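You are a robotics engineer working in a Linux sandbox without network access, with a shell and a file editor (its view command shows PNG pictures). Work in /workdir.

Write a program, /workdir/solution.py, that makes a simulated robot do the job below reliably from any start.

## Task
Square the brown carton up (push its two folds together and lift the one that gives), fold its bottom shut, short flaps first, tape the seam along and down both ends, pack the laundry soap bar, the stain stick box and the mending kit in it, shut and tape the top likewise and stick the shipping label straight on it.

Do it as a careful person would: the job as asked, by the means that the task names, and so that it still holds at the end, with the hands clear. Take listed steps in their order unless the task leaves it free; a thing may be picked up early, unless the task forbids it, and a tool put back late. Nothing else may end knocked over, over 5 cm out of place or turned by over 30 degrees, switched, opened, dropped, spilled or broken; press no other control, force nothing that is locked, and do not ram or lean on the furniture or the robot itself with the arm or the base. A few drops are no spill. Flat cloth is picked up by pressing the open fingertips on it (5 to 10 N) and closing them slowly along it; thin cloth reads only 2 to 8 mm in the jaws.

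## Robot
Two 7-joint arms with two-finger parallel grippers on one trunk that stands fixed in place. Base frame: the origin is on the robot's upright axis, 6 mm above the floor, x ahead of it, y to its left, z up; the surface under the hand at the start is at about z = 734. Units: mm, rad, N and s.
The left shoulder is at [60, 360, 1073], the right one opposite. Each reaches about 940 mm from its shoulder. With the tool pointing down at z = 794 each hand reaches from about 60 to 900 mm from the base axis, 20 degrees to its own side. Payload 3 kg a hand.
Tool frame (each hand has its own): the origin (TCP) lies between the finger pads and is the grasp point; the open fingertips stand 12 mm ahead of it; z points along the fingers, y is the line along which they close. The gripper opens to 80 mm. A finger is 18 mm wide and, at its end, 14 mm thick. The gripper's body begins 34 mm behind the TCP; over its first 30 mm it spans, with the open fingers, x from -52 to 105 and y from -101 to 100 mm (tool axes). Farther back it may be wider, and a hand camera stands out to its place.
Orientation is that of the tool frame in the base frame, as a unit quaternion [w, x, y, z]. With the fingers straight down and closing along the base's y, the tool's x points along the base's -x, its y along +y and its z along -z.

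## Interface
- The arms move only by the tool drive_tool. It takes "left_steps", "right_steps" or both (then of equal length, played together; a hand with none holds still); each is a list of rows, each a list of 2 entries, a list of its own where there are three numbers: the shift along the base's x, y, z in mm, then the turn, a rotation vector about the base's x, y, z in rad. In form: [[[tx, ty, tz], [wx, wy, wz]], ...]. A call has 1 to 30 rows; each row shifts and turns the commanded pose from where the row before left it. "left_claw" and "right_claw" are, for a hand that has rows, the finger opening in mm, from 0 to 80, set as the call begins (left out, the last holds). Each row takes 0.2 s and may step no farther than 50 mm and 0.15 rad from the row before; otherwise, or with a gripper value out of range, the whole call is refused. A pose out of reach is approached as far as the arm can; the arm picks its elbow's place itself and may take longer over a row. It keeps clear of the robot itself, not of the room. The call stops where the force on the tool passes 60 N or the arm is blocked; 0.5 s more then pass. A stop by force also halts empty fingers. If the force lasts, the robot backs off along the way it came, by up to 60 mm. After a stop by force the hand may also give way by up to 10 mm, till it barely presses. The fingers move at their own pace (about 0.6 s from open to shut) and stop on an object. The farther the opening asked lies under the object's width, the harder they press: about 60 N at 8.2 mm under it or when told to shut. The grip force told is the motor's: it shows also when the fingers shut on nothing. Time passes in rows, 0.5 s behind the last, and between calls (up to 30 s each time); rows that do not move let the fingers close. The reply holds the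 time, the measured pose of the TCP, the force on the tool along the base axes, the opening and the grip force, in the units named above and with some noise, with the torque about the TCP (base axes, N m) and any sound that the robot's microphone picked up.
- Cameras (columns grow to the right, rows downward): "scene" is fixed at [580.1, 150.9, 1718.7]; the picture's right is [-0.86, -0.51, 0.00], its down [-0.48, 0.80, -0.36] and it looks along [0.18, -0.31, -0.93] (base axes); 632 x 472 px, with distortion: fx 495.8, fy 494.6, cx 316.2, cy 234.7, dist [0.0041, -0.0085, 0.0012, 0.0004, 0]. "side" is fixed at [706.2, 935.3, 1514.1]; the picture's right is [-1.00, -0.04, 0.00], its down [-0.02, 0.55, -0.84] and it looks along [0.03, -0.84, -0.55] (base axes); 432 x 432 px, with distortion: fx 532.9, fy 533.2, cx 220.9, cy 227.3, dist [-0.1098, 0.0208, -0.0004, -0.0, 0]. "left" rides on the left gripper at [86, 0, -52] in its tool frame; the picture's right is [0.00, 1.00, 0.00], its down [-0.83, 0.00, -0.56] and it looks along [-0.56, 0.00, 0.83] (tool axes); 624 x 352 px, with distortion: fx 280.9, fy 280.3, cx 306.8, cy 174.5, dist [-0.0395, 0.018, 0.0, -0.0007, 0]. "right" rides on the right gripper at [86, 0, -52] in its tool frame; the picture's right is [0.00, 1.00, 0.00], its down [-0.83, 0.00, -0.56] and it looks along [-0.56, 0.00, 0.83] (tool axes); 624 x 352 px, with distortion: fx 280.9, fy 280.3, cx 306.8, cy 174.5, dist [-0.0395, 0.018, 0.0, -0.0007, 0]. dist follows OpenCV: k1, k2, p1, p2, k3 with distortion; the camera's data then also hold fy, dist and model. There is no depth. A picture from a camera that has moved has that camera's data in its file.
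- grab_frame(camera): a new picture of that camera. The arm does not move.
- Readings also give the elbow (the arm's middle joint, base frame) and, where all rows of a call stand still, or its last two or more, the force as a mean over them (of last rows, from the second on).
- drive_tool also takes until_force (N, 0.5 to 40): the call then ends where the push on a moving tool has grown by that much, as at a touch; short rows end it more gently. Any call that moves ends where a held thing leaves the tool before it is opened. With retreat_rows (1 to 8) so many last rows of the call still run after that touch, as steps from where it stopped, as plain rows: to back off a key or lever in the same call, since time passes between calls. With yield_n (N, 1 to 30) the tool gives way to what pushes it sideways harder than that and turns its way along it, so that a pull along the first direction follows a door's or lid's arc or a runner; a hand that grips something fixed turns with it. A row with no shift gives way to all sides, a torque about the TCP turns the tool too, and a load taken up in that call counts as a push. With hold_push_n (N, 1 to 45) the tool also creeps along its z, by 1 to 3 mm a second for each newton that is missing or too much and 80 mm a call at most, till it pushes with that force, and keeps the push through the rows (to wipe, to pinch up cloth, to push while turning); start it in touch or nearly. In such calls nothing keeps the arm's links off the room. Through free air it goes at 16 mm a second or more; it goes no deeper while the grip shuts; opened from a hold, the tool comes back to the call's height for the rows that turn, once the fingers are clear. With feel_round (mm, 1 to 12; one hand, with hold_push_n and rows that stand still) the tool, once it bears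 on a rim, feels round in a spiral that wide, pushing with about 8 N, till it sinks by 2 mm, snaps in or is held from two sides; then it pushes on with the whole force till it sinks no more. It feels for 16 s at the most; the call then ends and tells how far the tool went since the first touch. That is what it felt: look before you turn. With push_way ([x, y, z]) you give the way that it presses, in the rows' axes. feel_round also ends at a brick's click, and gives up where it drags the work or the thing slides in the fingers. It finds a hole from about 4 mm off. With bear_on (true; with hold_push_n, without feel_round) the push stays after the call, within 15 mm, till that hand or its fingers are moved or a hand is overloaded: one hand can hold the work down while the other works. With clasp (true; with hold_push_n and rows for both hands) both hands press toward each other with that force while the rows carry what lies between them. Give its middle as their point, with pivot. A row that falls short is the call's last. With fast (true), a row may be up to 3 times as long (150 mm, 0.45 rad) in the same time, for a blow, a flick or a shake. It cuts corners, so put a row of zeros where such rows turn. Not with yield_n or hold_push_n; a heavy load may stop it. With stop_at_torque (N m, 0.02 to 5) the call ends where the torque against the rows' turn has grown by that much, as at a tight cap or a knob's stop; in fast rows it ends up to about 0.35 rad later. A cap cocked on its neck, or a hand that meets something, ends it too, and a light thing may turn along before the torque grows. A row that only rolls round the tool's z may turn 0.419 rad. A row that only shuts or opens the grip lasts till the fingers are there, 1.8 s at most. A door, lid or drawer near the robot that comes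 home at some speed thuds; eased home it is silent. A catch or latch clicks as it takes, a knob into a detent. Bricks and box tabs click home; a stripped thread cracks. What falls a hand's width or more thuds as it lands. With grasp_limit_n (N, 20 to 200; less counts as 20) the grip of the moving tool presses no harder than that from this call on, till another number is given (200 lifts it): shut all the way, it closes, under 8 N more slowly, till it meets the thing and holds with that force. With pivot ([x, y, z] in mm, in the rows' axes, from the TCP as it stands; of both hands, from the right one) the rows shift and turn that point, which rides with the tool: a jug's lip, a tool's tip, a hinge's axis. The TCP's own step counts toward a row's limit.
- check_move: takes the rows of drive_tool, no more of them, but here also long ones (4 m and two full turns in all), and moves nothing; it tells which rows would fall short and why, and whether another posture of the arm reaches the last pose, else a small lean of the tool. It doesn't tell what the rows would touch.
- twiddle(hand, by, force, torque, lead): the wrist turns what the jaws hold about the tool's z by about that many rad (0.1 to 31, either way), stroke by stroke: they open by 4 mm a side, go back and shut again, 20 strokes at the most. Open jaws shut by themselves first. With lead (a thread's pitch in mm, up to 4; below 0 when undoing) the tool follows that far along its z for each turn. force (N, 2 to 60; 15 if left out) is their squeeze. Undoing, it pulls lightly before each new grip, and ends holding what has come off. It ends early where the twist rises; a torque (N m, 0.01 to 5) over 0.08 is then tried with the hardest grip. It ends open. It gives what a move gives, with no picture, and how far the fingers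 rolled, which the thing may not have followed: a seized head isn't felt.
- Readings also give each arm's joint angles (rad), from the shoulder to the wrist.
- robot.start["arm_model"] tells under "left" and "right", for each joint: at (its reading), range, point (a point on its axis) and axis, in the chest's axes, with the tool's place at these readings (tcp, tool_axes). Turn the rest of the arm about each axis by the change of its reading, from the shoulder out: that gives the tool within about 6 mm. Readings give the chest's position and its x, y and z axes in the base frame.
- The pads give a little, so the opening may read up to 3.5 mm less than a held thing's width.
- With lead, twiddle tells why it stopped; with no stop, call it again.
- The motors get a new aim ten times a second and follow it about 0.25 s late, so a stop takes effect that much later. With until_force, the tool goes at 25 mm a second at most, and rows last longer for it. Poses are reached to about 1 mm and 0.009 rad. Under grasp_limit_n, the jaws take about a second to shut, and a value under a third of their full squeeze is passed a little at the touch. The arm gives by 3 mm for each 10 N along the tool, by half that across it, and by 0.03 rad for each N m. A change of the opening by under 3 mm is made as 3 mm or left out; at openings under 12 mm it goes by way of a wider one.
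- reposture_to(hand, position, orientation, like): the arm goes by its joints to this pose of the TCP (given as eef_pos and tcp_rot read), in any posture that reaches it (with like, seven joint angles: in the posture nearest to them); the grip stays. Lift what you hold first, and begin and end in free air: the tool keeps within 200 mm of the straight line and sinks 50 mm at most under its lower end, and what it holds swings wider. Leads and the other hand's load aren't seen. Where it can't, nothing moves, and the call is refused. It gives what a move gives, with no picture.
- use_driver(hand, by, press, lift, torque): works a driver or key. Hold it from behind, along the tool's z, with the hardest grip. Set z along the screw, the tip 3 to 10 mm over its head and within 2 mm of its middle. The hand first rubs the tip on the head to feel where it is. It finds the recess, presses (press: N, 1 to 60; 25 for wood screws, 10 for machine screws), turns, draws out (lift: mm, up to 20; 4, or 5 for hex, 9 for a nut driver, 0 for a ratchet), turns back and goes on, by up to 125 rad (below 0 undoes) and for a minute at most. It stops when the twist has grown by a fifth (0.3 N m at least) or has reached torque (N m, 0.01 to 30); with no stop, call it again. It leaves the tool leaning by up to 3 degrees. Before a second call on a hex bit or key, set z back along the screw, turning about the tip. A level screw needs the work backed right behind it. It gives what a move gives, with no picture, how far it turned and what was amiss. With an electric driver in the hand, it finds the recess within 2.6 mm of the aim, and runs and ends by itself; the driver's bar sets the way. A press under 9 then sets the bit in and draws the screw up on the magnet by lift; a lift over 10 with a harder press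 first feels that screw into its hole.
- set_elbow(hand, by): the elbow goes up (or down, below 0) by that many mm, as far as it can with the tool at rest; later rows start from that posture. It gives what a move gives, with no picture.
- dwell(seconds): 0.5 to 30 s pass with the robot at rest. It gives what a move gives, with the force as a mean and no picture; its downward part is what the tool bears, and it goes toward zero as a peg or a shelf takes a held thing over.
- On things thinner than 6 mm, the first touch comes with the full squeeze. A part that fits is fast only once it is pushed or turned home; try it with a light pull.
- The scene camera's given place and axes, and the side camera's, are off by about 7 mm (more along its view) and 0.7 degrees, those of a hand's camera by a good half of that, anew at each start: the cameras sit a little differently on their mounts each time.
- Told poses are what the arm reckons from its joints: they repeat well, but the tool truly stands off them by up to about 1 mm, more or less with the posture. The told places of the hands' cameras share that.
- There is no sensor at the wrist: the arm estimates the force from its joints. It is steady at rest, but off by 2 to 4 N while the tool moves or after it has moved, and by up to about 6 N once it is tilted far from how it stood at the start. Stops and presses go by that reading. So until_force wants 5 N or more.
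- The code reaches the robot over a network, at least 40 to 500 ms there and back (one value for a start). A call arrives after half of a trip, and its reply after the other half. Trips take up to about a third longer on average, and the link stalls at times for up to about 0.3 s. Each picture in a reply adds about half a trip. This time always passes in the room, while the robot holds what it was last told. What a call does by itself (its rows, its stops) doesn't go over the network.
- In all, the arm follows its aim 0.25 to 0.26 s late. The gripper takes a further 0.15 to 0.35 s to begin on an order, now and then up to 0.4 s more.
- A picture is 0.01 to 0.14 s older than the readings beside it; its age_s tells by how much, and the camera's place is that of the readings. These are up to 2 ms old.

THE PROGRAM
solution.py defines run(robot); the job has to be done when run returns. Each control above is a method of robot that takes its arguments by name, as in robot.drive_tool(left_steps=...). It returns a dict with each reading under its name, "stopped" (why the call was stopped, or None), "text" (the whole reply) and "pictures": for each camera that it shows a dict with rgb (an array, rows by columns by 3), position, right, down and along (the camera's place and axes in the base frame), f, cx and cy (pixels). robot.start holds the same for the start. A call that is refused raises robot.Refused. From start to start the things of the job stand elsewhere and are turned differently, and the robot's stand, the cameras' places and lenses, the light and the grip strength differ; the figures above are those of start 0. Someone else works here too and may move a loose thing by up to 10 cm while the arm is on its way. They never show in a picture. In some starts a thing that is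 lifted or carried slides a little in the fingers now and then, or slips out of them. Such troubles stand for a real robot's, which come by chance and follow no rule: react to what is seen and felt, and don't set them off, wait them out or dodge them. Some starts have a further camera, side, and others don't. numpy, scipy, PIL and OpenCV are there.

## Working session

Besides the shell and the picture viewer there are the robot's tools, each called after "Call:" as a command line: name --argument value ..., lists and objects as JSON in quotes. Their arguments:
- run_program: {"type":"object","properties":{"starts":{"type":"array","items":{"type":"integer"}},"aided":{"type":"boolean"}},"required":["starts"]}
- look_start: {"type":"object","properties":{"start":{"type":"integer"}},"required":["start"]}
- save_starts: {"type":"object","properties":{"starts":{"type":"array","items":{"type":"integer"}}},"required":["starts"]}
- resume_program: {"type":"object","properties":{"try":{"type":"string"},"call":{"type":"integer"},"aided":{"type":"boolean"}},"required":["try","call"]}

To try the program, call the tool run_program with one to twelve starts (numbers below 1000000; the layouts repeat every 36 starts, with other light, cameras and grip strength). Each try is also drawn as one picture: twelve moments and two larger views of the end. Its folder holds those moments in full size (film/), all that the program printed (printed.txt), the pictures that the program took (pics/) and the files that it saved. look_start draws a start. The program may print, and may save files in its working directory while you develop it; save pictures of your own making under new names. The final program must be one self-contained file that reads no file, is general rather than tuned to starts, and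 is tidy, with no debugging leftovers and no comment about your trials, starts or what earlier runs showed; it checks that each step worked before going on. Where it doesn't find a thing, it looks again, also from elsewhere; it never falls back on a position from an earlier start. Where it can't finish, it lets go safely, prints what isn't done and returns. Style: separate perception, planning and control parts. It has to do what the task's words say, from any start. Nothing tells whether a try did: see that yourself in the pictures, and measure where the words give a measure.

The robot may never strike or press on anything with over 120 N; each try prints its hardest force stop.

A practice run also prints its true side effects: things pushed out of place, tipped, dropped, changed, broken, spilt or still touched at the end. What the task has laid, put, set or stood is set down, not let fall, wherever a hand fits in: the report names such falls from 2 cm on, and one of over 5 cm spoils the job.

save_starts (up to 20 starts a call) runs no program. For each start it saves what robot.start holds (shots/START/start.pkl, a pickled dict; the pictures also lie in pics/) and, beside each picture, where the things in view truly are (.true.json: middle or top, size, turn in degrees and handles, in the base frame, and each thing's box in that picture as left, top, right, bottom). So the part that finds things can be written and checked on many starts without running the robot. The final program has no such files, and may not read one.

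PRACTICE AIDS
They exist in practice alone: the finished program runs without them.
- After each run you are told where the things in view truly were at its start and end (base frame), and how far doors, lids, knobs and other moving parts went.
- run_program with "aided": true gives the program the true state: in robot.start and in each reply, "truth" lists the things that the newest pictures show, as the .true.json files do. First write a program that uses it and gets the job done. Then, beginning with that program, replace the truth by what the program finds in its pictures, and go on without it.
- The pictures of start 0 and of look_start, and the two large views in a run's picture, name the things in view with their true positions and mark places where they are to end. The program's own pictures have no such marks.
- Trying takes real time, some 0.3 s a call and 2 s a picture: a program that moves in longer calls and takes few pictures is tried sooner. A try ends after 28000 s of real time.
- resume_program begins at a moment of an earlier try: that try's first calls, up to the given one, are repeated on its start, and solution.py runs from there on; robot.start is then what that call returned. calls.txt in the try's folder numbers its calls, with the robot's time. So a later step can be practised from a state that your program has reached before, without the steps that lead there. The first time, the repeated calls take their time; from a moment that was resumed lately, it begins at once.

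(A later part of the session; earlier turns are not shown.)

```bash
cd /workdir && cat src/30_control.py
```

```text
# ----------------------------------------------------------------------------
# Control: moving the arms, and pointing their cameras
# ----------------------------------------------------------------------------

class Stopped(Failure):
    """A move was stopped by force."""


class FellShort(Failure):
    """A hand did not get to its goal."""


class Missing(Failure):
    """A thing was not found on the table."""


class Slipped(Failure):
    """A held thing left the fingers."""


def along(way, part):
    place = part * (len(way) - 1)
    k = min(int(place), len(way) - 2)
    return way[k].toward(way[k + 1], place - k)


def rows_between(start, goal, step, twist):
    return max(np.linalg.norm(goal.p - start.p) / step, np.linalg.norm(rotvec(goal.R @ start.R.T)) / twist)


class Arms:
    """Drives the hands through poses and keeps the latest readings."""

    STIFFNESS = 3.

    def __init__(self, robot, planner):
        self.robot, self.planner, self.scene = robot, planner, planner.scene
        self.reading = robot.start
        self.aim = {hand: self.pose(hand) for hand in HANDS}
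        self.heard = ""

    def pose(self, hand):
        w, x, y, z = self.reading[hand + "_tcp_rot"]
        return Pose(self.reading[hand + "_eef_pos"], Rotation.from_quat((x, y, z, w)).as_matrix())

    def force(self, hand):
        return vec(*self.reading[hand + "_force"])

    def joints(self, hand):
        return vec(*self.reading[hand + "_joint angles"])

    def gap(self, hand):
        return self.reading[hand + "_finger_gap"]

    def squeeze(self, hand):
        """The grip's force; a small one is read several times, as it is hardly above the noise."""
        forces = [self.reading[hand + "_grasp_force"]]
        while np.mean(forces) < 3 and len(forces) < 7:
            self.wait(.5)
            forces.append(self.reading[hand + "_grasp_force"])
        return np.mean(forces)

    def holds(self, hand):
        return 10 < self.gap(hand) < 70 and self.squeeze(hand) > .45

    def idle(self):
        """The hands that neither hold nor press anything."""
        return [hand for hand in HANDS
                if self.gap(hand) > 3 and self.reading[hand + "_grasp_force"] < 3 and np.linalg.norm(self.force(hand)) < 9]

    def sounds(self):
        """What was heard since this was last asked."""
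        heard, self.heard = self.heard, ""
        return heard

    def _note(self, reading):
        self.reading = reading
        self.heard += " ".join(line for line in reading["text"].splitlines() if line.startswith("heard"))

    def _on_aim(self, hand):
        return rows_between(self.pose(hand), self.aim[hand], 7 + .7 * np.linalg.norm(self.force(hand)), .12) < 1

    def move(self, ways, step=45., twist=.14, rest=0, jaws=None, **options):
        """Takes the hands together through their poses; tells whether until_force ended the move."""
        passed = {hand: [self.pose(hand) if "until_force" in options else self.aim[hand]] for hand in ways}
        for goals in zip(*ways.values()):
            count = max(rows_between(passed[hand][-1], goal, step, twist) for hand, goal in zip(ways, goals))
            parts = np.linspace(0, 1, max(int(np.ceil(count - 1e-3)), 1) + 1)[1:]
            for hand, goal in zip(ways, goals):
                passed[hand] += [passed[hand][-1].toward(goal, part) for part in parts]
        rows = {hand: [[(b.p - a.p).tolist(), rotvec(b.R @ a.R.T).tolist()] for a, b in zip(poses, poses[1:])]
                + [[[0, 0, 0], [0, 0, 0]]] * rest for hand, poses in passed.items()}
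        options.update({hand + "_claw": float(gap) for hand, gap in (jaws or {}).items()})
        for first in range(0, max(map(len, rows.values())), 30):
            self._note(self.robot.drive_tool(**{hand + "_steps": rows[hand][first:first + 30] for hand in ways}, **options))
            self.aim.update({hand: poses[:first + 31][-1] for hand, poses in passed.items()})
            reason = self.reading["stopped"]
            if reason:
                self.aim.update({hand: self.pose(hand) for hand in HANDS})
                if "left the tool" in reason:
                    raise Slipped(reason)
                if "until_force" not in options:
                    raise Stopped(reason)
                return True
            short = dict(re.findall(r"(left|right) hand out of reach.*?row (\d+)", self.reading["text"]))
            if short:
                row = first + min(map(int, short.values()))
                goals = {hand: poses[:row + 1][-1] for hand, poses in passed.items()}
                self.aim.update(goals, **{hand: self.pose(hand) for hand in short})
                if any(rows_between(self.aim[hand], goal, 20, .15) > 1 for hand, goal in goals.items()):
                    raise FellShort("a hand fell short of its goal")
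                left = {hand: poses[row + 1:] for hand, poses in passed.items()}
                return all(left.values()) and self.move(left, step, twist, rest, **options)
            self.aim.update({hand: self.pose(hand) for hand in ways if not self._on_aim(hand)})
        return False

    def go(self, hand, *poses, **options):
        return self.move({hand: poses}, **options)

    def shift(self, hands, by, **options):
        return self.move({hand: [self.aim[hand] + by] for hand in hands}, **options)

    def jaws(self, hand, gap, limit=200):
        self.go(hand, self.aim[hand], jaws={hand: gap}, rest=2, grasp_limit_n=limit)

    def _exact_gap(self, hand):
        """Short moves of the jaws are whole millimetres, so how they are rounded tells the gap finely."""
        gap = self.gap(hand)
        for move, doubt in ((5, .18), (-5, .09), (5, .045), (-5, .02)):
            self.jaws(hand, gap + move - .5)
            moved = round(self.gap(hand) - gap)
            gap += moved + (-doubt if moved == move else doubt)
        return gap

    def open_in_step(self, hand, wide):
        """Long moves of the jaws end anywhere: repeats them till the gap lies just over a whole millimetre."""
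        for _ in range(40):
            if abs(wrap(self.gap(hand) - .22, 1)) < .28 and abs(wrap(self._exact_gap(hand) - .22, 1)) < .095:
                return
            for opening in (76, 14, wide):
                self.jaws(hand, opening)

    def grip_lightly(self, hand, width):
        """Centres a box between the jaws and closes them by less than the millimetre that brings the full squeeze."""
        for play in (2.6, 1.6, .6, .6):
            self.jaws(hand, width + play)
            askew = play == 1.6 and self.squeeze(hand) > 1
            self.jaws(hand, width + 7)
            if askew:
                return
        self.jaws(hand, width + wrap(self._exact_gap(hand) - .56, 1))

    def raise_elbow(self, hand):
        """Brings an elbow that has swung aside back up, where it leaves the wrist its range."""
        if abs(self.joints(hand)[2]) > .9:
            with contextlib.suppress(self.robot.Refused):
                self._note(self.robot.set_elbow(hand=hand, by=200))

    def wait(self, seconds):
        for _ in range(int(np.ceil(seconds / 30))):
            self._note(self.robot.dwell(seconds=max(seconds / np.ceil(seconds / 30), .5)))

    def press(self, hand, force, reach):
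        """Goes down in small steps, from just above a thing, until it bears that force."""
        free, start = self.force(hand)[2], self.aim[hand].p[2]
        while self.force(hand)[2] - free < force:
            if start - self.aim[hand].p[2] >= reach:
                return False
            self.shift([hand], -Z * max((force + free - self.force(hand)[2]) / self.STIFFNESS, .7), rest=2)
        return True

    def _reposture(self, hand, pose, joints):
        x, y, z, w = Rotation.from_matrix(pose.R).as_quat()
        with contextlib.suppress(self.robot.Refused):
            self._note(self.robot.reposture_to(hand=hand, position=pose.p.tolist(), orientation=[w, x, y, z], like=joints.tolist()))
            self.aim[hand] = self.pose(hand)

    def obstacles(self, moving, without=()):
        """The things on the table and the hands that stand still."""
        shapes = (((-55, -101, -260), (60, 101, -37)), ((0, -20, -90), (114, 20, -50)), ((-9, -55, -40), (9, 55, 12)))
        return self.scene.obstacles(*without) + [Box(self.aim[hand], *shape) for hand in HANDS if hand not in moving for shape in shapes]

    def _cross(self, strokes, without, twist, jaws):
        """Follows the planned routes, and then takes the planned postures where there is room to."""
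        obstacles = self.obstacles(strokes, without)
        routes = {hand: self.planner.route(stroke, self.aim[hand], self.joints(hand), obstacles) for hand, stroke in strokes.items()}
        count = max(sum(rows_between(a, b, 42, .93 * twist) for a, b in zip(way, way[1:])) for way, _ in routes.values())
        parts = np.linspace(0, 1, int(count) + 2)
        self.move({hand: [along(way, part) for part in parts] for hand, (way, _) in routes.items()}, 49, 1.06 * twist, jaws=jaws)
        for hand, (way, wanted) in routes.items():
            joints = self.joints(hand)
            if np.abs(joints - wanted).max() > .5 and self.planner.can_swing(strokes[hand], joints, wanted, self.obstacles([hand], without)):
                self._reposture(hand, way[-1], wanted)

    def travel(self, *strokes, above=0., without=(), twist=.14, open_jaws=True):
        """Takes hands through free air to the start of their strokes, or that far above it; an idle hand makes way."""
        strokes = {stroke.hand: stroke._replace(poses=[stroke.poses[0] + Z * above, *stroke.poses]) for stroke in strokes}
        for hand in self.idle():
            if np.linalg.norm(self.aim[hand].p - self.parking(hand).poses[0].p) > 30:
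                strokes.setdefault(hand, self.parking(hand))
        try:
            self._cross(strokes, without, twist, {hand: stroke.gap for hand, stroke in strokes.items() if open_jaws})
        except FellShort:
            for hand, stroke in strokes.items():
                self._cross({hand: stroke._replace(poses=self.parking(hand).poses)}, without, twist, {})
            for hand, stroke in strokes.items():
                self._cross({hand: stroke}, without, twist, {})
        goals = {hand: stroke.poses[:1] for hand, stroke in strokes.items()}
        self.move(goals, 30, rest=2)
        astray = {hand: self.pose(hand) for hand in goals if rows_between(self.pose(hand), self.aim[hand], 2, .02) > 1}
        if astray:
            self.aim.update(astray)
            self.move(goals, rest=1)

    def set_down(self, stroke, name):
        """Puts the held thing down at the stroke's pose and opens the jaws to the stroke's gap."""
        self.travel(stroke, above=50, without=[name], twist=.11, open_jaws=False)
        self.go(stroke.hand, stroke.poses[0] + 14 * Z, step=12, rest=1)
        self.go(stroke.hand, stroke.poses[0] + -1 * Z, step=3, until_force=14)
        self.jaws(stroke.hand, stroke.gap)
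        self.shift([stroke.hand], 90 * Z, step=25)

    def parking(self, hand):
        return Stroke(hand, [Pose((380, {"left": 460, "right": -600}[hand], self.scene.table + 330), DOWN)])

    def park(self):
        self.travel(*map(self.parking, HANDS))


class Eyes:
    """Keeps the scene up to date from the hands' cameras."""

    def __init__(self, robot, arms):
        self.robot, self.arms, self.planner, self.scene = robot, arms, arms.planner, arms.scene
        self.mounts = {hand: np.zeros(6) for hand in HANDS}
        self.chromas = {hand: [] for hand in HANDS}
        self.doubts = []

    def snap(self, hand):
        picture = self.robot.grab_frame(camera=hand)["pictures"][hand]
        chroma, chromas = table_chroma(picture["rgb"]), self.chromas[hand]
        if chroma is not None and len(chromas) < len(SURVEY):
            chromas.append(chroma)
        return View(picture, self.mounts[hand], self.arms.gap(hand), np.mean(chromas or [TABLE_CHROMA], 0))

    def look(self, target, azimuths, pitch, distance):
        """Views of the target; azimuths names the hands, each with its ways of looking, best first. Shut jaws stay shut."""
        obstacles = self.arms.obstacles([*azimuths, *self.arms.idle()])
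        strokes = [self.planner.viewpoint(hand, target, ways, pitch, distance, obstacles) for hand, ways in azimuths.items()]
        strokes = [stroke if self.arms.gap(stroke.hand) > 3 else stroke._replace(gap=0) for stroke in strokes if stroke]
        if strokes:
            self.arms.travel(*strokes)
        return [self.snap(stroke.hand) for stroke in strokes]

    def survey(self):
        """Finds the table and the things on it, and learns how the cameras sit on their mounts."""
        scene, views = self.scene, []
        for x, spread, yaw, tilt in SURVEY:
            rotations = {hand: turn(-Z * SIDE[hand] * rad(yaw)) @ turn(Y * rad(tilt)) @ DOWN for hand in HANDS}
            middle = scene.poses[CARTON].p[1] - 70 if CARTON in scene.poses else -150
            self.arms.travel(*[Stroke(hand, [Pose((x, middle + SIDE[hand] * spread, scene.table + 300), rotations[hand])]) for hand in HANDS])
            views += map(self.snap, HANDS)
            if CARTON not in scene.poses:
                scene.poses.update((CARTON, pose) for pose in (find_flat_carton([view], scene.table) for view in views[-2:]) if pose)
        if CARTON not in scene.poses:
            raise Failure("the carton was not found")
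        self._take_stock(views, 12)
        scene.table = self._touch_table(views)
        self._take_stock(views, .3)
        for name in (GUN, LABEL, *GOODS):
            if name not in scene.poses:
                self.seek(name)

    def _take_stock(self, views, height_doubt):
        scene = self.scene
        scene.poses[CARTON] = calibrate(views, list(self.mounts.values()), scene.poses[CARTON], scene.table, height_doubt)
        scene.table = scene.poses[CARTON].p[2]
        scene.top = find_table_top(views, scene.table)
        if scene.top is None:
            raise Failure("the table was not found")
        for name in (BOARD, GUN, LABEL, *GOODS):
            found = find_board(views, scene.table) if name == BOARD else find(name, views, scene.table, scene.in_the_open)
            if found:
                scene.poses[name] = found

    def _touch_table(self, views):
        plan = self.planner.table_touch(lambda points: ground_map(views, "table", points).min() > .6)
        if plan is None:
            raise Failure("no bare spot of the table is in reach")
        hand = plan.strokes[0].hand
        self.arms.travel(plan.strokes[0], above=35)
        self.arms.shift([hand], -22 * Z, step=6, rest=1)
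        if not self.arms.shift([hand], -35 * Z, step=2.5, until_force=6):
            raise Failure("the table was not felt")
        height = self.arms.pose(hand).p[2] - FINGERTIP
        self.arms.shift([hand], 60 * Z, step=20)
        return height

    def _new_doubt(self, pose, view):
        """Notes that a thing did not show at its pose; tells whether that is news, and not what a closer look has refuted."""
        new = not any(rows_between(old, pose, 4, .05) < 1 and rows_between(eye, view.camera, 20, .2) < 1 for old, eye in self.doubts)
        self.doubts.append((pose, view.camera))
        return new

    def update(self, views, *names):
        """Takes the things' places from the views; tells whether any has moved or had to be sought."""
        changed = False
        for name in names:
            known = self.scene.poses[name]
            if not in_sight(name, known, views):
                continue
            found = track(name, known, views) or find(name, views, self.scene.table, self.scene.in_the_open)
            if found:
                self._place(name, found)
                changed |= rows_between(self.scene.poses[name], known, 7, .12) > 1
            elif self._new_doubt(known, views[0]):
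                self.seek(name)
                changed = True
        return changed

    def _place(self, name, pose):
        """Notes a thing's pose; a good, which looks alike from both ends, is taken to point as it did."""
        reverse = name in GOODS and (pose.R @ self.scene.poses.get(name, pose).R.T)[0, 0] < 0
        self.scene.poses[name] = Pose(pose.p, turn(Z * np.pi * reverse) @ pose.R)

    def lies_between_fingers(self, hand, name, pose):
        view = self.snap(hand)
        seen, fill = close_up(name, pose, view, lifted=False)
        return (fill > .3 and rows_between(seen, pose, 8, .1) < 1) or not self._new_doubt(pose, view)

    def hangs_well(self, hand, name, pose):
        seen, fill = close_up(name, pose, self.snap(hand), lifted=True)
        return fill < .5 or rows_between(seen, pose, 22, .5) < 1

    def seek(self, name):
        """Looks for a thing from one place after another; one that may have fallen is then looked at from more sides."""
        scene, hand = self.scene, "right" if name in (GUN, CARTON) else "left"
        middle = scene.poses[name].p if name in scene.poses else scene.poses[CARTON].p + Y * SIDE[hand] * 300
        level = scene.table + (70 if name == GUN else 10)
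        for shift, azimuth, pitch, distance in SEARCH:
            views = self.look(vec(*middle[:2] + shift, level), {hand: (azimuth, azimuth / 2, 0)}, pitch, distance)
            found = (find_fallen if name in FALLEN else find)(name, views, scene.table, scene.in_the_open)
            if found and name in FALLEN:
                target = views[0].on_level(views[0].project(found(PARTS[name][0].corners)).mean(0), level)
                for side in (1, -1):
                    views += self.look(target, {hand: side * vec(60, 40, 80, 20)}, 56, 350)
                found = find_fallen(name, views, scene.table, scene.in_the_open)
            if found:
                return self._place(name, found)
        raise Missing(f"the {name} was not found")

    def round_carton(self, height):
        """A view of the carton from each hand's side."""
        return self.look(self.scene.poses[CARTON].p + Z * height, {"left": (-50, -35, -65), "right": (50, 35, 65)}, 48, 430)

    def measure_standing(self, height, long_flaps=(), short_flaps=()):
        """Updates the standing carton's place from new views; the flaps' angles are as expected."""
        for _ in range(2):
            views = self.round_carton(height / 2 + 30)
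            found = fit_standing(views, self.scene.poses[CARTON], height, long_flaps, short_flaps)
            if found:
                top = height + FLAP * cos(min(found.long_flaps, default=90))
                self.scene.set_carton(found.pose, (2 * HALF_LONG, 2 * HALF_WIDE, top))
                return found, views
        raise Failure("the carton does not stand as it should")

    def laid_label(self):
        return laid_label(self.measure_standing(SHUT_HEIGHT)[1], self.scene.poses[CARTON])

    def taped(self, height):
        """Whether tape shows all along the seam and down both ends."""
        views = self.measure_standing(height)[1]
        carton = self.scene.poses[CARTON]
        for end in (-1, 1):
            azimuths = np.degrees(carton.yaw) + 90 * (1 + end) - end * vec(0, 20, 40)
            views += self.look(carton(end * HALF_LONG, 0, height - 25), {"right": azimuths}, 56, 210)
        return min(tape_cover(views, carton, height)) > .8
```

```bash
cd /workdir && sed -n 1,82p src/25_plan.py && sed -n 160,300p src/25_plan.py && sed -n 520,632p src/25_plan.py
```

```text
# ----------------------------------------------------------------------------
# Planning II: reach, clearance, and the choice of places and grips
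# ----------------------------------------------------------------------------

NO_LOAD = np.zeros((0, 4))

# Poses that a hand (or, with no hand, a thing) goes through; load holds balls (x, y, z, radius) that go along.
Stroke = namedtuple("Stroke", "hand poses gap load", defaults=(80, NO_LOAD))
Plan = namedtuple("Plan", "option strokes")

HAND_BALLS = np.array(
    [(0, y, -59, 22) for y in range(-80, 81, 20)] + [(0, y, -80, 30) for y in range(-72, 73, 36)]
    + [(x, y, -47, 10) for x in (-10, 10) for y in (-91, 91)]
    + [(-40, y, z, 13) for y in (-6, 6) for z in (-58, -72)]
    + [(95, 0, -69, 19), (60, 0, -82, 12), (-50, -50, -130, 18)] + [(0, 0, z, 44) for z in (-140, -175, -210, -240)], float)
GUN_BALLS = vec((39, 9, 29, 58), (100, -35, 29, 32), (135, -42, 29, 32), (-135, -18, 29, 22))
HANGING_GUN_BALLS = vec((0, 0, 160, 100), (0, 0, 230, 100))
LABEL_BALLS = vec((-20, 0, 45, 25), (20, 0, 45, 25), (-20, 0, 90, 30), (20, 0, 90, 30))


def finger_balls(gap):
    return np.array([(0, side * (gap / 2 + out), z, radius) for side in (1, -1)
                     for out, z, radius in ((7, 4, 9), (8, -9, 9.5), (12, -25, 13))])


def carried(balls, pose):
    return np.c_[pose(balls[:, :3]), balls[:, 3]]


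def edge_balls(size, bottom):
    """Points along the edges of a box whose middle lies over the origin."""
    corners = block(*[(-side / 2, side / 2) for side in size[:2]], (bottom, bottom + size[2]))
    points = np.vstack([np.linspace(a, b, int(np.linalg.norm(b - a) / 25) + 2)
                        for a, b in itertools.combinations(corners, 2) if np.count_nonzero(a - b) == 1])
    return np.c_[points, np.full(len(points), 3.)]


class Box(namedtuple("Box", "pose low high rounding", defaults=(0,))):
    def distance(self, points):
        def outside(beyond):
            return np.linalg.norm(np.maximum(beyond, 0), axis=-1) + np.minimum(beyond.max(-1), 0)

        local = self.pose.local(points)
        beyond = np.maximum(self.low - local, local - self.high)
        return outside(np.stack([outside(beyond[..., :2]) - self.rounding, beyond[..., 2]], -1))


class Scene:
    """What is known of the table and the things on it."""

    def __init__(self):
        self.table = 740.
        self.top = None
        self.poses = {}
        self.shapes = {name: [(size * (-.5, -.5, 0), size * (.5, .5, 1))] for name, size in GOODS.items()}
        self.shapes[CARTON] = [((-HALF_TUBE, RIGHT_FOLD, 0), (HALF_TUBE, LEFT_FOLD, 14))]
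        self.shapes[GUN] = [((-153, -30, 0), (0, -6, 47)), (GUN_HUB * (1, 1, 0), GUN_HUB, 54), ((50, -63, 0), (154, -18, 58))]
        self.shapes[LABEL] = [((-33, -60, 0), (85, 60, FEEDER_HEIGHT)), ((-57, -38, 70), (0, 38, 77))]

    def set_carton(self, pose, size):
        self.poses[CARTON] = pose
        self.shapes[CARTON] = [(np.multiply(size, (-.5, -.5, 0)), np.multiply(size, (.5, .5, 1)))]

    def obstacles(self, *without):
        boxes = [Box(pose, *shape) for name, pose in self.poses.items() if name not in without + (BOARD,)
                 for shape in self.shapes[name]]
        if BOARD in self.poses:
            boxes.append(Box(self.poses[BOARD] @ Pose(0 * X, turn(Y * rad(23))), (0, -240, -50), (150, 240, 310)))
        return boxes

    def in_the_open(self, point):
        """Whether a point lies over the table, and not at or behind the board."""
        x, y, _ = self.poses[BOARD].local(point) if BOARD in self.poses else -X
        return self.overhang(Pose(point), (0, 0)) < 40 and (x < 0 or abs(y) > 300)

    def overhang(self, pose, size):
        """How far a corner of that footprint reaches over the table's edge; below 0 where none does."""
        corners = pose(block((-size[0] / 2, size[0] / 2), (-size[1] / 2, size[1] / 2), [0]))
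        return -min(cv2.pointPolygonTest(self.top, (x, y), True) for x, y, _ in corners)

        return np.stack(wrist + forearm, 1).reshape(*joints.shape[:-1], -1, 3)


def stacked(ways):
    return np.array([[pose.p for pose in way] for way in ways]), np.array([[pose.R for pose in way] for way in ways])


def slants(*leans):
    """The slants of a hand that points down: none, and each of the leans toward all sides."""
    return [0 * X] + [np.tan(rad(lean)) * vec(cos(way), sin(way), 0) for lean in leans for way in range(0, 360, 45)]


def shortfall(value, wanted):
    """A cost that grows as a value falls short of what is wanted, without bound below 0."""
    return np.where(value > 0, 3 * np.maximum(1 - value / wanted, 0) ** 2, np.inf)


class Planner:
    """Chooses, among the ways of doing a step, one within reach and clear of the other things."""

    TUBE = vec(2 * HALF_TUBE, 2 * HALF_LONG, 2 * HALF_WIDE)
    STANDING = vec(2 * HALF_LONG, 2 * HALF_WIDE, OPEN_HEIGHT)

    def __init__(self, start, scene):
        self.arms = {hand: Arm(start, hand) for hand in HANDS}
        self.scene = scene

    def _room(self, centres, radii, obstacles, floor=True):
        gaps = [box.distance(centres) for box in obstacles] + [centres[..., 2] - self.scene.table + (20 if floor else 1e3)]
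        return (np.min(gaps, 0) - radii).min(-1)

    def _hand_room(self, stroke, places, rotations, obstacles, floor=True):
        """The clearance of a hand and its load at each of the poses."""
        def centres(balls):
            return places[..., None, :] + balls[:, :3] @ np.swapaxes(rotations, -1, -2)

        if stroke.hand is None:
            return self._room(centres(stroke.load), stroke.load[:, 3], obstacles, floor=False)
        light = np.r_[finger_balls(stroke.gap), stroke.load]
        return np.minimum(self._room(centres(light), light[:, 3], obstacles, floor=False),
                          self._room(centres(HAND_BALLS), HAND_BALLS[:, 3], obstacles, floor))

    def _arm_cost(self, strokes, obstacles):
        costs = np.zeros(len(strokes))
        for hand, arm in self.arms.items():
            own = [k for k, stroke in enumerate(strokes) if stroke.hand == hand]
            if own:
                postures, slack = arm.follow(*stacked([strokes[k].poses for k in own]))
                room = self._room(arm.wrist_balls(postures), 62, obstacles).min(1)
                costs[own] = shortfall(slack - .03, .4) + shortfall(room, 25)
        return costs

    def choose(self, options, strokes_of, obstacles, cost_of=lambda option: 0, room=20, least=0):
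        """The option that costs least, counting tight clearance and tight reach, as a plan; or None."""
        options = list(options)
        costs = np.array([cost_of(option) for option in options], float)
        plans = {k: strokes_of(options[k]) for k in np.flatnonzero(np.isfinite(costs))}

        def charge(batch, cost_of_strokes):
            for number in range(len(plans[batch[0]])):
                batch = [k for k in batch if np.isfinite(costs[k])]
                if batch:
                    costs[batch] += cost_of_strokes([plans[k][number] for k in batch])

        def hand_cost(strokes):
            ways = stacked([stroke.poses for stroke in strokes])
            return shortfall(self._hand_room(strokes[0], *ways, obstacles).min(1) - least, room)

        if plans:
            charge(list(plans), hand_cost)
        order, done, best = np.argsort(costs), 0, np.inf
        while done < len(order) and costs[order[done]] < best - .3:
            charge(order[done:done + 150], lambda strokes: self._arm_cost(strokes, obstacles))
            done += 150
            best = costs[order[:done]].min()
        if not np.isfinite(best):
            return None
        winner = order[np.argmin(costs[order[:done]])]
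        return Plan(options[winner], plans[winner])

    def _body_room(self, stroke, postures, obstacles):
        """The clearance of the hand, its load and the arm in each of the postures."""
        arm = self.arms[stroke.hand]
        places, rotations, _, _ = arm.forward(postures)
        low = np.r_[[(0, 0, 0, FINGERTIP)], stroke.load]
        heights = places[:, 2:] + rotations[:, 2] @ low[:, :3].T - low[:, 3] - self.scene.table
        return np.min([self._hand_room(stroke, places, rotations, obstacles), heights.min(1),
                       self._room(arm.wrist_balls(postures), 56, obstacles)], 0)

    def route(self, stroke, start, joints, obstacles):
        """A way up, across and down to the stroke's first pose, and the posture wanted before going down.

        The way across is lifted to clear the things, and bent toward the shoulder to stay within reach.
        """
        arm, goal = self.arms[stroke.hand], stroke.poses[0]
        wanted = arm.follow(*stacked([stroke.poses]))[0][0, 0]
        parts = np.r_[0, 0, np.linspace(0, 1, 13), 1, 1]
        seeds = joints + np.outer(parts, wanted - joints)
        rotations = arm.forward(seeds)[1]
        rotations[:3], rotations[-3:] = start.R, goal.R
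        lifts, bends = np.array(list(itertools.product(range(0, 401, 25), (0, 60, 140))), float).T
        line = start.p + np.outer(parts, goal.p - start.p)
        inward = np.outer(np.sqrt(4 * parts * (1 - parts)), unit((arm.points[1] - line.mean(0)) * (1, 1, 0)))
        places = line + bends[:, None, None] * inward
        places[:, 2:-2, 2] = np.maximum(places[:, 2:-2, 2], min(start.p[2], goal.p[2]) + lifts[:, None])
        places[:, [1, -2]] = (places[:, [0, -1]] + places[:, [2, -3]]) / 2
        postures, slack = arm.solve(places.reshape(-1, 3), np.tile(rotations, (len(lifts), 1, 1)), np.tile(seeds, (len(lifts), 1)), 20)
        room = self._body_room(stroke, postures, obstacles).reshape(len(lifts), -1)
        postures, slack = postures.reshape(len(lifts), -1, 7), slack.reshape(len(lifts), -1)
        sweep = np.linalg.norm((goal.p - start.p)[:2]) + 100 * np.linalg.norm(rotvec(goal.R @ start.R.T))
        needed = np.minimum(30, np.minimum(room[0, 0] + .3 * sweep * parts, room[0, -1] + .3 * sweep * (1 - parts)))
        cost = (lifts + bends) / 400 + np.maximum(needed - room, 0).max(1) / 15 + np.maximum(-room, 0).max(1)
        best = np.argmin(cost + 3 * (slack < 0).sum(1) + .3 * (slack < .1).sum(1))
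        return [Pose(p, R) for p, R in zip(places[best, 2:-2], rotations[2:-2])], postures[best, -3]

    def can_swing(self, stroke, joints, wanted, obstacles):
        """Whether the arm can go by its joints from one posture to the other without touching anything."""
        room = self._body_room(stroke, np.linspace(joints, wanted, 15), obstacles)
        return room.min() > min(25, room[0] - 3, room[-1] - 3)

    def viewpoint(self, hand, target, azimuths, pitch, distance, obstacles):
        """A stroke to where the hand's camera sees the target, or None; earlier azimuths are preferred."""
        plan = self.choose(itertools.product(range(len(azimuths)), (0, 12, -12, 24), (1, 1.2, 1.45)),
                           lambda o: [Stroke(hand, [viewing(target, azimuths[o[0]], pitch + o[1], distance * o[2])])],
                           obstacles, lambda o: o[0] / 4 + abs(o[1]) / 30 + 2 * o[2], room=50)
        return plan and plan.strokes[0]

    def table_touch(self, is_bare):
        """Where a hand can feel the table's height."""
        spots = [pose for pose in self._places([0], (200, 400), 40)
                 if self.scene.overhang(pose, (70, 70)) < 0 and is_bare(pose(block((-25, 0, 25), (-25, 0, 25), [0])))]
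        return self.choose(itertools.product(HANDS, spots), lambda o: [Stroke(o[0], [pressing(o[1].p, 0)], 14)],
                           self.scene.obstacles(), lambda o: self._distance(o[0], o[1].p) / 500, least=12)

    def dragging_carton(self, shift):
        """The press on the flat carton by which it is drawn along the table."""
        carton = self.scene.poses[CARTON]
        plan = self.choose(itertools.product(HANDS, range(-120, 61, 30)),
                           lambda o: [Stroke(o[0], [carton @ pressing(vec(0, -60, 14) + part * shift, o[1]) for part in (0, 1)], 50)],
                           self.scene.obstacles(CARTON), lambda o: abs(o[1]) / 200)
        return plan and Plan(carton @ Pose(shift), plan.strokes)

    # How a good is gripped: from which end, at what lean of the hand, and with how much play in the jaws.
    GRIPS = {name: [(end, lean, play) for lean in leans for end in (0, np.pi) for play in (20, 12)]
             for name, leans in ((SOAP, (12, 4, -4)), (STICK, (12,)), (KIT, (12, 4)))}

    def _grip_stroke(self, hand, name, pose, end, lean, play):
        pose = pose @ flat(0, 0, 0, end)
        way = [eyeing_good(name)] + [holding_good(name, lean) + Z * up for up in (40, 0)]
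        return Stroke(hand, [pose @ step for step in way], GOODS[name][1] + play)

    def good_grip(self, hand, name):
        return self.choose(self.GRIPS[name], lambda o: [self._grip_stroke(hand, name, self.scene.poses[name], *o)],
                           self.scene.obstacles(name), lambda o: -o[1] / 15 - o[2] / 20, room=10, least=4)

    def toppling(self, name):
        """How a thing that stands on a narrow face is pushed over, if possible onto its usual one."""
        pose = self.scene.poses[name]
        middle = pose(*GUN_HUB[:2], GUN_GRASP[2]) if name == GUN else pose(Z * GOODS[name] / 2)
        top = middle + .66 * Z * (middle[2] - self.scene.table)
        obstacles = self.scene.obstacles(name)
        costs = {side: (name == GUN and side < 0) + max(50 - self._room(middle - 75 * side * pose.R.T[2:], 0, obstacles, False), 0) / 15
                 for side in (1, -1)}

        def strokes_of(option):
            side, hand, yaw, slant = option
            return [Stroke(hand, toppling(top, -side * pose.R[:, 2], yaw, slant), 14)]

        sides = [side for side, cost in costs.items() if name != GUN or cost < 3]
        return self.choose(itertools.product(sides, HANDS, range(-90, 91, 30), slants(20, 40)), strokes_of, obstacles,
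                           lambda o: costs[o[0]] + np.linalg.norm(o[3]))

    def dragging_free(self, packer, name):
        """How a good that the packing hand cannot take is drawn to where it can."""
        return self._dragging(name, self.GRIPS[name][::2], lambda pose, grip: [self._grip_stroke(packer, name, pose, *grip)],
                              lambda pose, grip: -grip[1] / 30)

    def dragging_gun(self):
        """How a gun that cannot be taken where it has fallen is drawn to where both ends of its handle can."""
        def strokes_there(gun, _):
            ends = [Pose(gun(GUN_GRASP + X * x), turn(Z * gun.yaw) @ DOWN) for x in (25, -120)]
            return [Stroke("right", [end + shift for end in ends for shift in (25 * end.R[:, 1], -25 * end.R[:, 1])])]

        return self._dragging(GUN, [None], strokes_there, lambda gun, _: abs(gun.yaw) / 2)

    def dragging_aside(self, name, strokes):
        """How a good is drawn out of the way of the strokes."""
        return self._dragging(name, [None], lambda pose, _: [],
                              lambda pose, _: shortfall(self.room_left_by(name, pose, strokes) - 12, 10))

    def _dragging(self, name, variants, strokes_there, cost_there):
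        """The thing is drawn straight if that will do, else turned on its way; at last it may nudge the goods along."""
        pose = self.scene.poses[name]
        if name == GUN:
            size, outline, spots = vec(200, 120, 56), GUN_BALLS - (0, 0, 0, 18), vec((20, -5, 0), (20, -28, 0), (20, 35, 0), (80, -15, 0))
            if abs(pose.R[2, 2]) < .5:
                size[2], spots = pose(GUN_BALLS[0, :3])[2] + 53 - self.scene.table, GUN_BALLS[:1, :3]
        else:
            size, outline, spots = GOODS[name], edge_balls(GOODS[name] * (1, 1, 0), 10), block((0, -24, 24), [0], [0])

        def strokes_of(option):
            goal, variant = option
            return [Stroke(None, [pose.toward(goal, part) for part in np.linspace(.2, 1, 5)], load=outline)] + strokes_there(goal, variant)

        def cost_of(option):
            goal, variant = option
            return np.linalg.norm(goal.p - pose.p) / 80 + cost_there(goal, variant) + shortfall(-self.scene.overhang(goal, size), 15)

        def press_of(option):
            hand, yaw, slant, spot = option
            press = pose.inverse() @ pressing(vec(*pose(spot)[:2], self.scene.table + size[2]), yaw, slant)
            return [Stroke(hand, [pose.toward(plan.option[0], part) @ press for part in (0, .5, 1)], 14)]

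        def press_cost(option):
            _, yaw, slant, spot = option
            return abs(yaw) / 300 + 1.3 * slant.any() + np.linalg.norm(spot - spots[0]) / 30

        places = [pose.p + length * vec(cos(way), sin(way), 0) for length in range(30, 271, 30) for way in range(0, 360, 15)]
        presses = list(itertools.product(HANDS, range(-180, 180, 20), slants(13), spots))
        for without, turns in itertools.product(([name], [name, *GOODS]), ([0], [-.7, .7])):
            goals = [Pose(place, turn(Z * angle) @ pose.R) for place in places for angle in turns]
            obstacles = self.scene.obstacles(*without)
            plan = self.choose(itertools.product(goals, variants), strokes_of, obstacles, cost_of, room=18)
            press = plan and self.choose(presses, press_of, obstacles, press_cost)
            if press:
                return Plan(plan.option[0], press.strokes)
        return None

    def label_spot(self):
        return self.scene.poses[CARTON] @ Pose((0, 44, SHUT_HEIGHT))

    def labelling(self):
        """How far the left hand is swung aside as it peels and lays the label."""
        def strokes_of(swing):
            return [Stroke("left", [self.scene.poses[LABEL] @ pose for pose in peeling(swing)]
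                           + [self.label_spot() @ pose for pose in laying(swing)], 24)]

        return self.choose(range(-45, 46, 15), strokes_of, self.scene.obstacles(CARTON, LABEL), lambda swing: abs(swing) / 60)

    def steadying_beside(self, obstacles):
        """Where the right hand holds the shut carton down while the left one is over it."""
        top = self.scene.poses[CARTON] + Z * SHUT_HEIGHT
        return self.choose(itertools.product(range(20, 101, 40), (30, 45, 60)),
                           lambda o: [Stroke("right", [top @ (steadying("right", up, o[1]) + o[0] * X) for up in (40, 0)])],
                           obstacles, room=60)

    def smoothing(self, label):
        """Which hand presses the laid label down, piece by piece."""
        def strokes_of(option):
            hand, lean = option
            slant = sin(lean) * unit(-label.local(self.arms[hand].points[1]) * (1, 1, 0))
            return [Stroke(hand, [label @ pressing(X * x, 0, slant) for x in (38, 0, -25, -45)], 24)]

        return self.choose(itertools.product(HANDS, (0, 15)), strokes_of, self.scene.obstacles(CARTON), lambda o: o[1] / 15)
```

```bash
cd /workdir && N=70 W=210 ./lg runs/093_start57 "dragging_free" 2>&1 | tail -75
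```

```text
<run_path>.Stopped: stopped in row 3 (left hand): the force on the tool passed its limit at 60 N (the readings are from after the stop); the commanded pose is now the measured one
```

```bash
cd /workdir && grep -n "drag\|!!" runs/093_start57/log.txt | head -30; cat lg; tail -30 runs/093_start57/log.txt | cut -c1-260
```

```text
35:[19] 40s travel<drag  |r 619,-249,809 F0,-0,-1 g50.4 q0.5,0.5,-0.3,2.1,0.3,0.5,0.2
36:[20] 42s drag<make_room  |r 619,-250,772 F1,-0,0 g50.4 q0.4,0.6,-0.2,2.1,0.3,0.5,0.1
37:[21] 43s press<drag  |r 619,-250,770 F1,-1,0 g50.4 q0.4,0.6,-0.2,2.1,0.3,0.5,0.1
38:[22] 45s press<drag  |r 619,-250,768 F2,-0,1 g50.4 q0.4,0.6,-0.2,2.1,0.3,0.5,0.1
39:[23] 46s press<drag  |r 619,-250,768 F1,-0,4 g50.4 q0.4,0.6,-0.2,2.1,0.3,0.5,0.1
40:[24] 47s press<drag  |r 619,-249,768 F0,-0,6 g50.4 q0.5,0.6,-0.2,2.1,0.3,0.5,0.2
41:[25] 50s drag<make_room  |r 553,-298,768 F5,2,5 g50.3 q0.4,0.5,-0.2,2.4,0.3,0.3,0.1
42:[26] 51s drag<make_room  |r 550,-299,825 F2,-0,0 g50.4 q0.5,0.3,-0.3,2.4,0.2,0.4,0.1
360:[299] 743s travel<drag  |r 629,-4,824 F1,-0,-1 g14.0 q0.5,0.7,0.1,1.7,-0.1,0.7,0.6
361:[300] 745s drag<pack  |r 629,-3,787 F1,-1,0 g14.0 q0.5,0.8,0.1,1.7,-0.1,0.7,0.6
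362:[301] 747s press<drag  |r 629,-3,786 F1,0,-0 g14.0 q0.5,0.8,0.1,1.7,-0.1,0.7,0.6
363:[302] 748s press<drag  |r 629,-4,784 F1,-0,-1 g14.0 q0.5,0.8,0.1,1.7,-0.1,0.7,0.6
364:[303] 749s press<drag  |r 629,-3,783 F0,-1,2 g14.0/0.5 q0.5,0.8,0.1,1.7,-0.1,0.7,0.6
365:[304] 750s press<drag  |r 629,-3,783 F0,-1,2 g14.0 q0.5,0.8,0.1,1.7,-0.1,0.7,0.6
366:[305] 752s press<drag  |r 629,-3,782 F-1,-1,4 g14.0 q0.5,0.8,0.1,1.7,-0.1,0.7,0.6
367:[306] 754s drag<pack  |r 572,12,783 F5,-3,6 g13.9 q0.5,0.7,0.1,1.9,-0.1,0.6,0.7
368:[307] 755s drag<pack  |r 570,12,841 F2,-1,-0 g14.0 q0.5,0.6,0.1,1.9,-0.1,0.7,0.7
383:[319] 780s travel<drag  |l 605,4,823 F1,1,0 g14.0 q0.7,0.6,-0.1,1.8,0.1,0.7,0.5
384:[320] 782s drag<pack  |l 605,4,787 F1,2,2 g14.0 q0.7,0.7,-0.1,1.8,0.1,0.6,0.5
385:[321] 783s press<drag  |l 605,4,785 F1,2,2 g14.0 q0.7,0.7,-0.1,1.8,0.1,0.6,0.5
386:[322] 784s press<drag  |l 605,4,784 F0,2,2 g14.0 q0.7,0.7,-0.1,1.8,0.1,0.6,0.5
387:[323] 785s press<drag  |l 605,4,783 F0,2,2 g14.0 q0.7,0.7,-0.1,1.8,0.1,0.6,0.5
388:[324] 787s press<drag  |l 605,4,783 F-0,1,3 g14.0 q0.7,0.7,-0.1,1.8,0.1,0.6,0.5
389:[325] 788s press<drag  |l 605,4,783 F-1,2,6 g14.0 q0.7,0.7,-0.1,1.8,0.1,0.6,0.5
390:[326] 789s drag<pack  |l 576,11,783 F3,-1,4 g14.0 q0.7,0.7,-0.1,1.9,0.1,0.6,0.5
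391:[327] 790s drag<pack  |l 576,13,840 F1,1,0 g14.0 q0.7,0.5,-0.1,1.9,0.1,0.7,0.5
405:[338] 813s travel<drag  |l 381,459,1073 F0,1,0 g80.0 q0.1,-0.7,-0.3,2.7,-0.2,1.2,-0.1 |r 602,5,824 F0,-2,-2 g13.8 q0.4,0.7,0.2,1.8,-0.2,0.7,0.7
406:[339] 815s drag<pack  |r 602,5,787 F1,0,-0 g13.8 q0.5,0.7,0.1,1.8,-0.2,0.6,0.7
407:[340] 816s press<drag  |r 602,5,785 F1,0,-1 g13.8 q0.5,0.7,0.1,1.8,-0.2,0.6,0.7
408:[341] 817s press<drag  |r 602,5,784 F0,-1,-0 g13.8 q0.5,0.7,0.1,1.8,-0.2,0.6,0.7
#!/bin/bash
# lg [run] [from-regex] [to-regex] : compact log
r=${1:-$(./last)}; [ -d "$r" ] || r=$(ls -d runs/$1* | head -1)
sed -n "/${2:-STEP}/,/${3:-^ZZZ}/p" $r/log.txt | sed -E 's/ g(79\.[89]|80\.[01])//g; s/<[a-z_]+ +\|/ |/' | { [ -n "$Q" ] && cat || sed -E 's/ q[-0-9.,]+//g'; } | { [ -n "$G" ] && cat || sed -E 's/ (soap|stick|kit|label|feede|tape):[^ ]*//g'; } | cut -c1-${W:-170} | grep -v "^  File\|^    [ ~^]*$\|^AIM\|^Traceback\|^    [a-z]" | head -${N:-60}
[393] 903s travel<look  |l 540,102,992 F1,1,1 g80.0 q0.5,0.1,0.0,2.2,-0.0,0.9,-0.5
[394] 904s travel<look  |l 539,105,991 F1,1,1 g80.0 q0.5,0.1,0.0,2.2,-0.0,0.9,-0.6
[395] snap<look PIC left carto:610,-333,796/-90/t90 soap:507,-310,767/-1/t6 stick:489,-357,767/0/t7 kit:599,9,757/115 label:747,76,819/-80 feede:772,80,781/-80 bb=90 rb=90 bw=91 lw=89 rw=89
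     find_fallen mending kit -> 593.4,8.9,114.9 
     good_grip right mending kit -> None 
[396] 909s _cross<travel  |l 593,9,824 F1,2,0 g14.0 q0.7,0.6,-0.1,1.9,0.1,0.7,0.5
[397] 911s travel<drag  |l 593,9,824 F1,1,1 g14.0 q0.7,0.6,-0.1,1.9,0.1,0.7,0.5
[398] 913s drag<pack  |l 593,10,786 F1,0,0 g14.0 q0.7,0.7,-0.1,1.9,0.1,0.6,0.5
[399] 914s press<drag  |l 593,10,786 F1,0,1 g14.0 q0.7,0.7,-0.1,1.9,0.1,0.6,0.5
[400] 915s press<drag  |l 593,10,784 F0,0,1 g14.0 q0.7,0.7,-0.1,1.9,0.1,0.6,0.5
[401] 916s press<drag  |l 593,10,783 F1,0,1 g14.0 q0.7,0.7,-0.1,1.9,0.1,0.6,0.5
[402] 918s press<drag  |l 593,9,783 F0,1,3 g14.0 q0.7,0.7,-0.1,1.9,0.1,0.6,0.5
[403] 919s press<drag  |l 593,9,783 F-0,1,5 g14.0 q0.7,0.7,-0.1,1.9,0.1,0.6,0.5
[404] 920s drag<pack  |l 566,16,783 F0,1,0 g14.0 q0.7,0.6,-0.1,2.0,0.1,0.5,0.5 stopped in row 3 (left hand): the force on the tool passed its limit at 60 N (the readings are from after the stop); the commanded pose is now the mea
  !! Stopped stopped in row 3 (left hand): the force on the tool passed its limit at 60 N (the readings
FAILED step 7 call 404: Stopped stopped in row 3 (left hand): the force on the tool passed its limit at 60 N (the readings are from after the stop); the commanded pose is now the mea
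  File "solution.py", line 2296, in pack
    self.drag(names[0], self.planner.dragging_free(self.packer, names[0]))
    ~~~~~~~~~^^^^^^^^^^^^^^^^^^^^^^^^^^^^^^^^^^^^^^^^^^^^^^^^^^^^^^^^^^^^^
  File "solution.py", line 1946, in drag
    arms.go(hand, stroke.poses[-1] + (arms.aim[hand].p - start.p), step=10, twist=.06)
    ~~~~~~~^^^^^^^^^^^^^^^^^^^^^^^^^^^^^^^^^^^^^^^^^^^^^^^^^^^^^^^^^^^^^^^^^^^^^^^^^^^
  File "solution.py", line 1632, in go
    return self.move({hand: poses}, **options)
           ~~~~~~~~~^^^^^^^^^^^^^^^^^^^^^^^^^^
  File "solution.py", line 1617, in move
    raise Stopped(reason)
<run_path>.Stopped: stopped in row 3 (left hand): the force on the tool passed its limit at 60 N (the readings are from after the stop); the commanded pose is now the measured one

AIM {'left': (array([565.5,  16. , 782.8]), array([ 0.69,  0.64, -0.09,  1.97,  0.1 ,  0.53,  0.53])), 'right': (array([ 379.3, -600.2, 1073.6]), array([-0.07, -0.53, -0.53,  2.52, -0.3 ,  1.11, -0.4 ]))}
```

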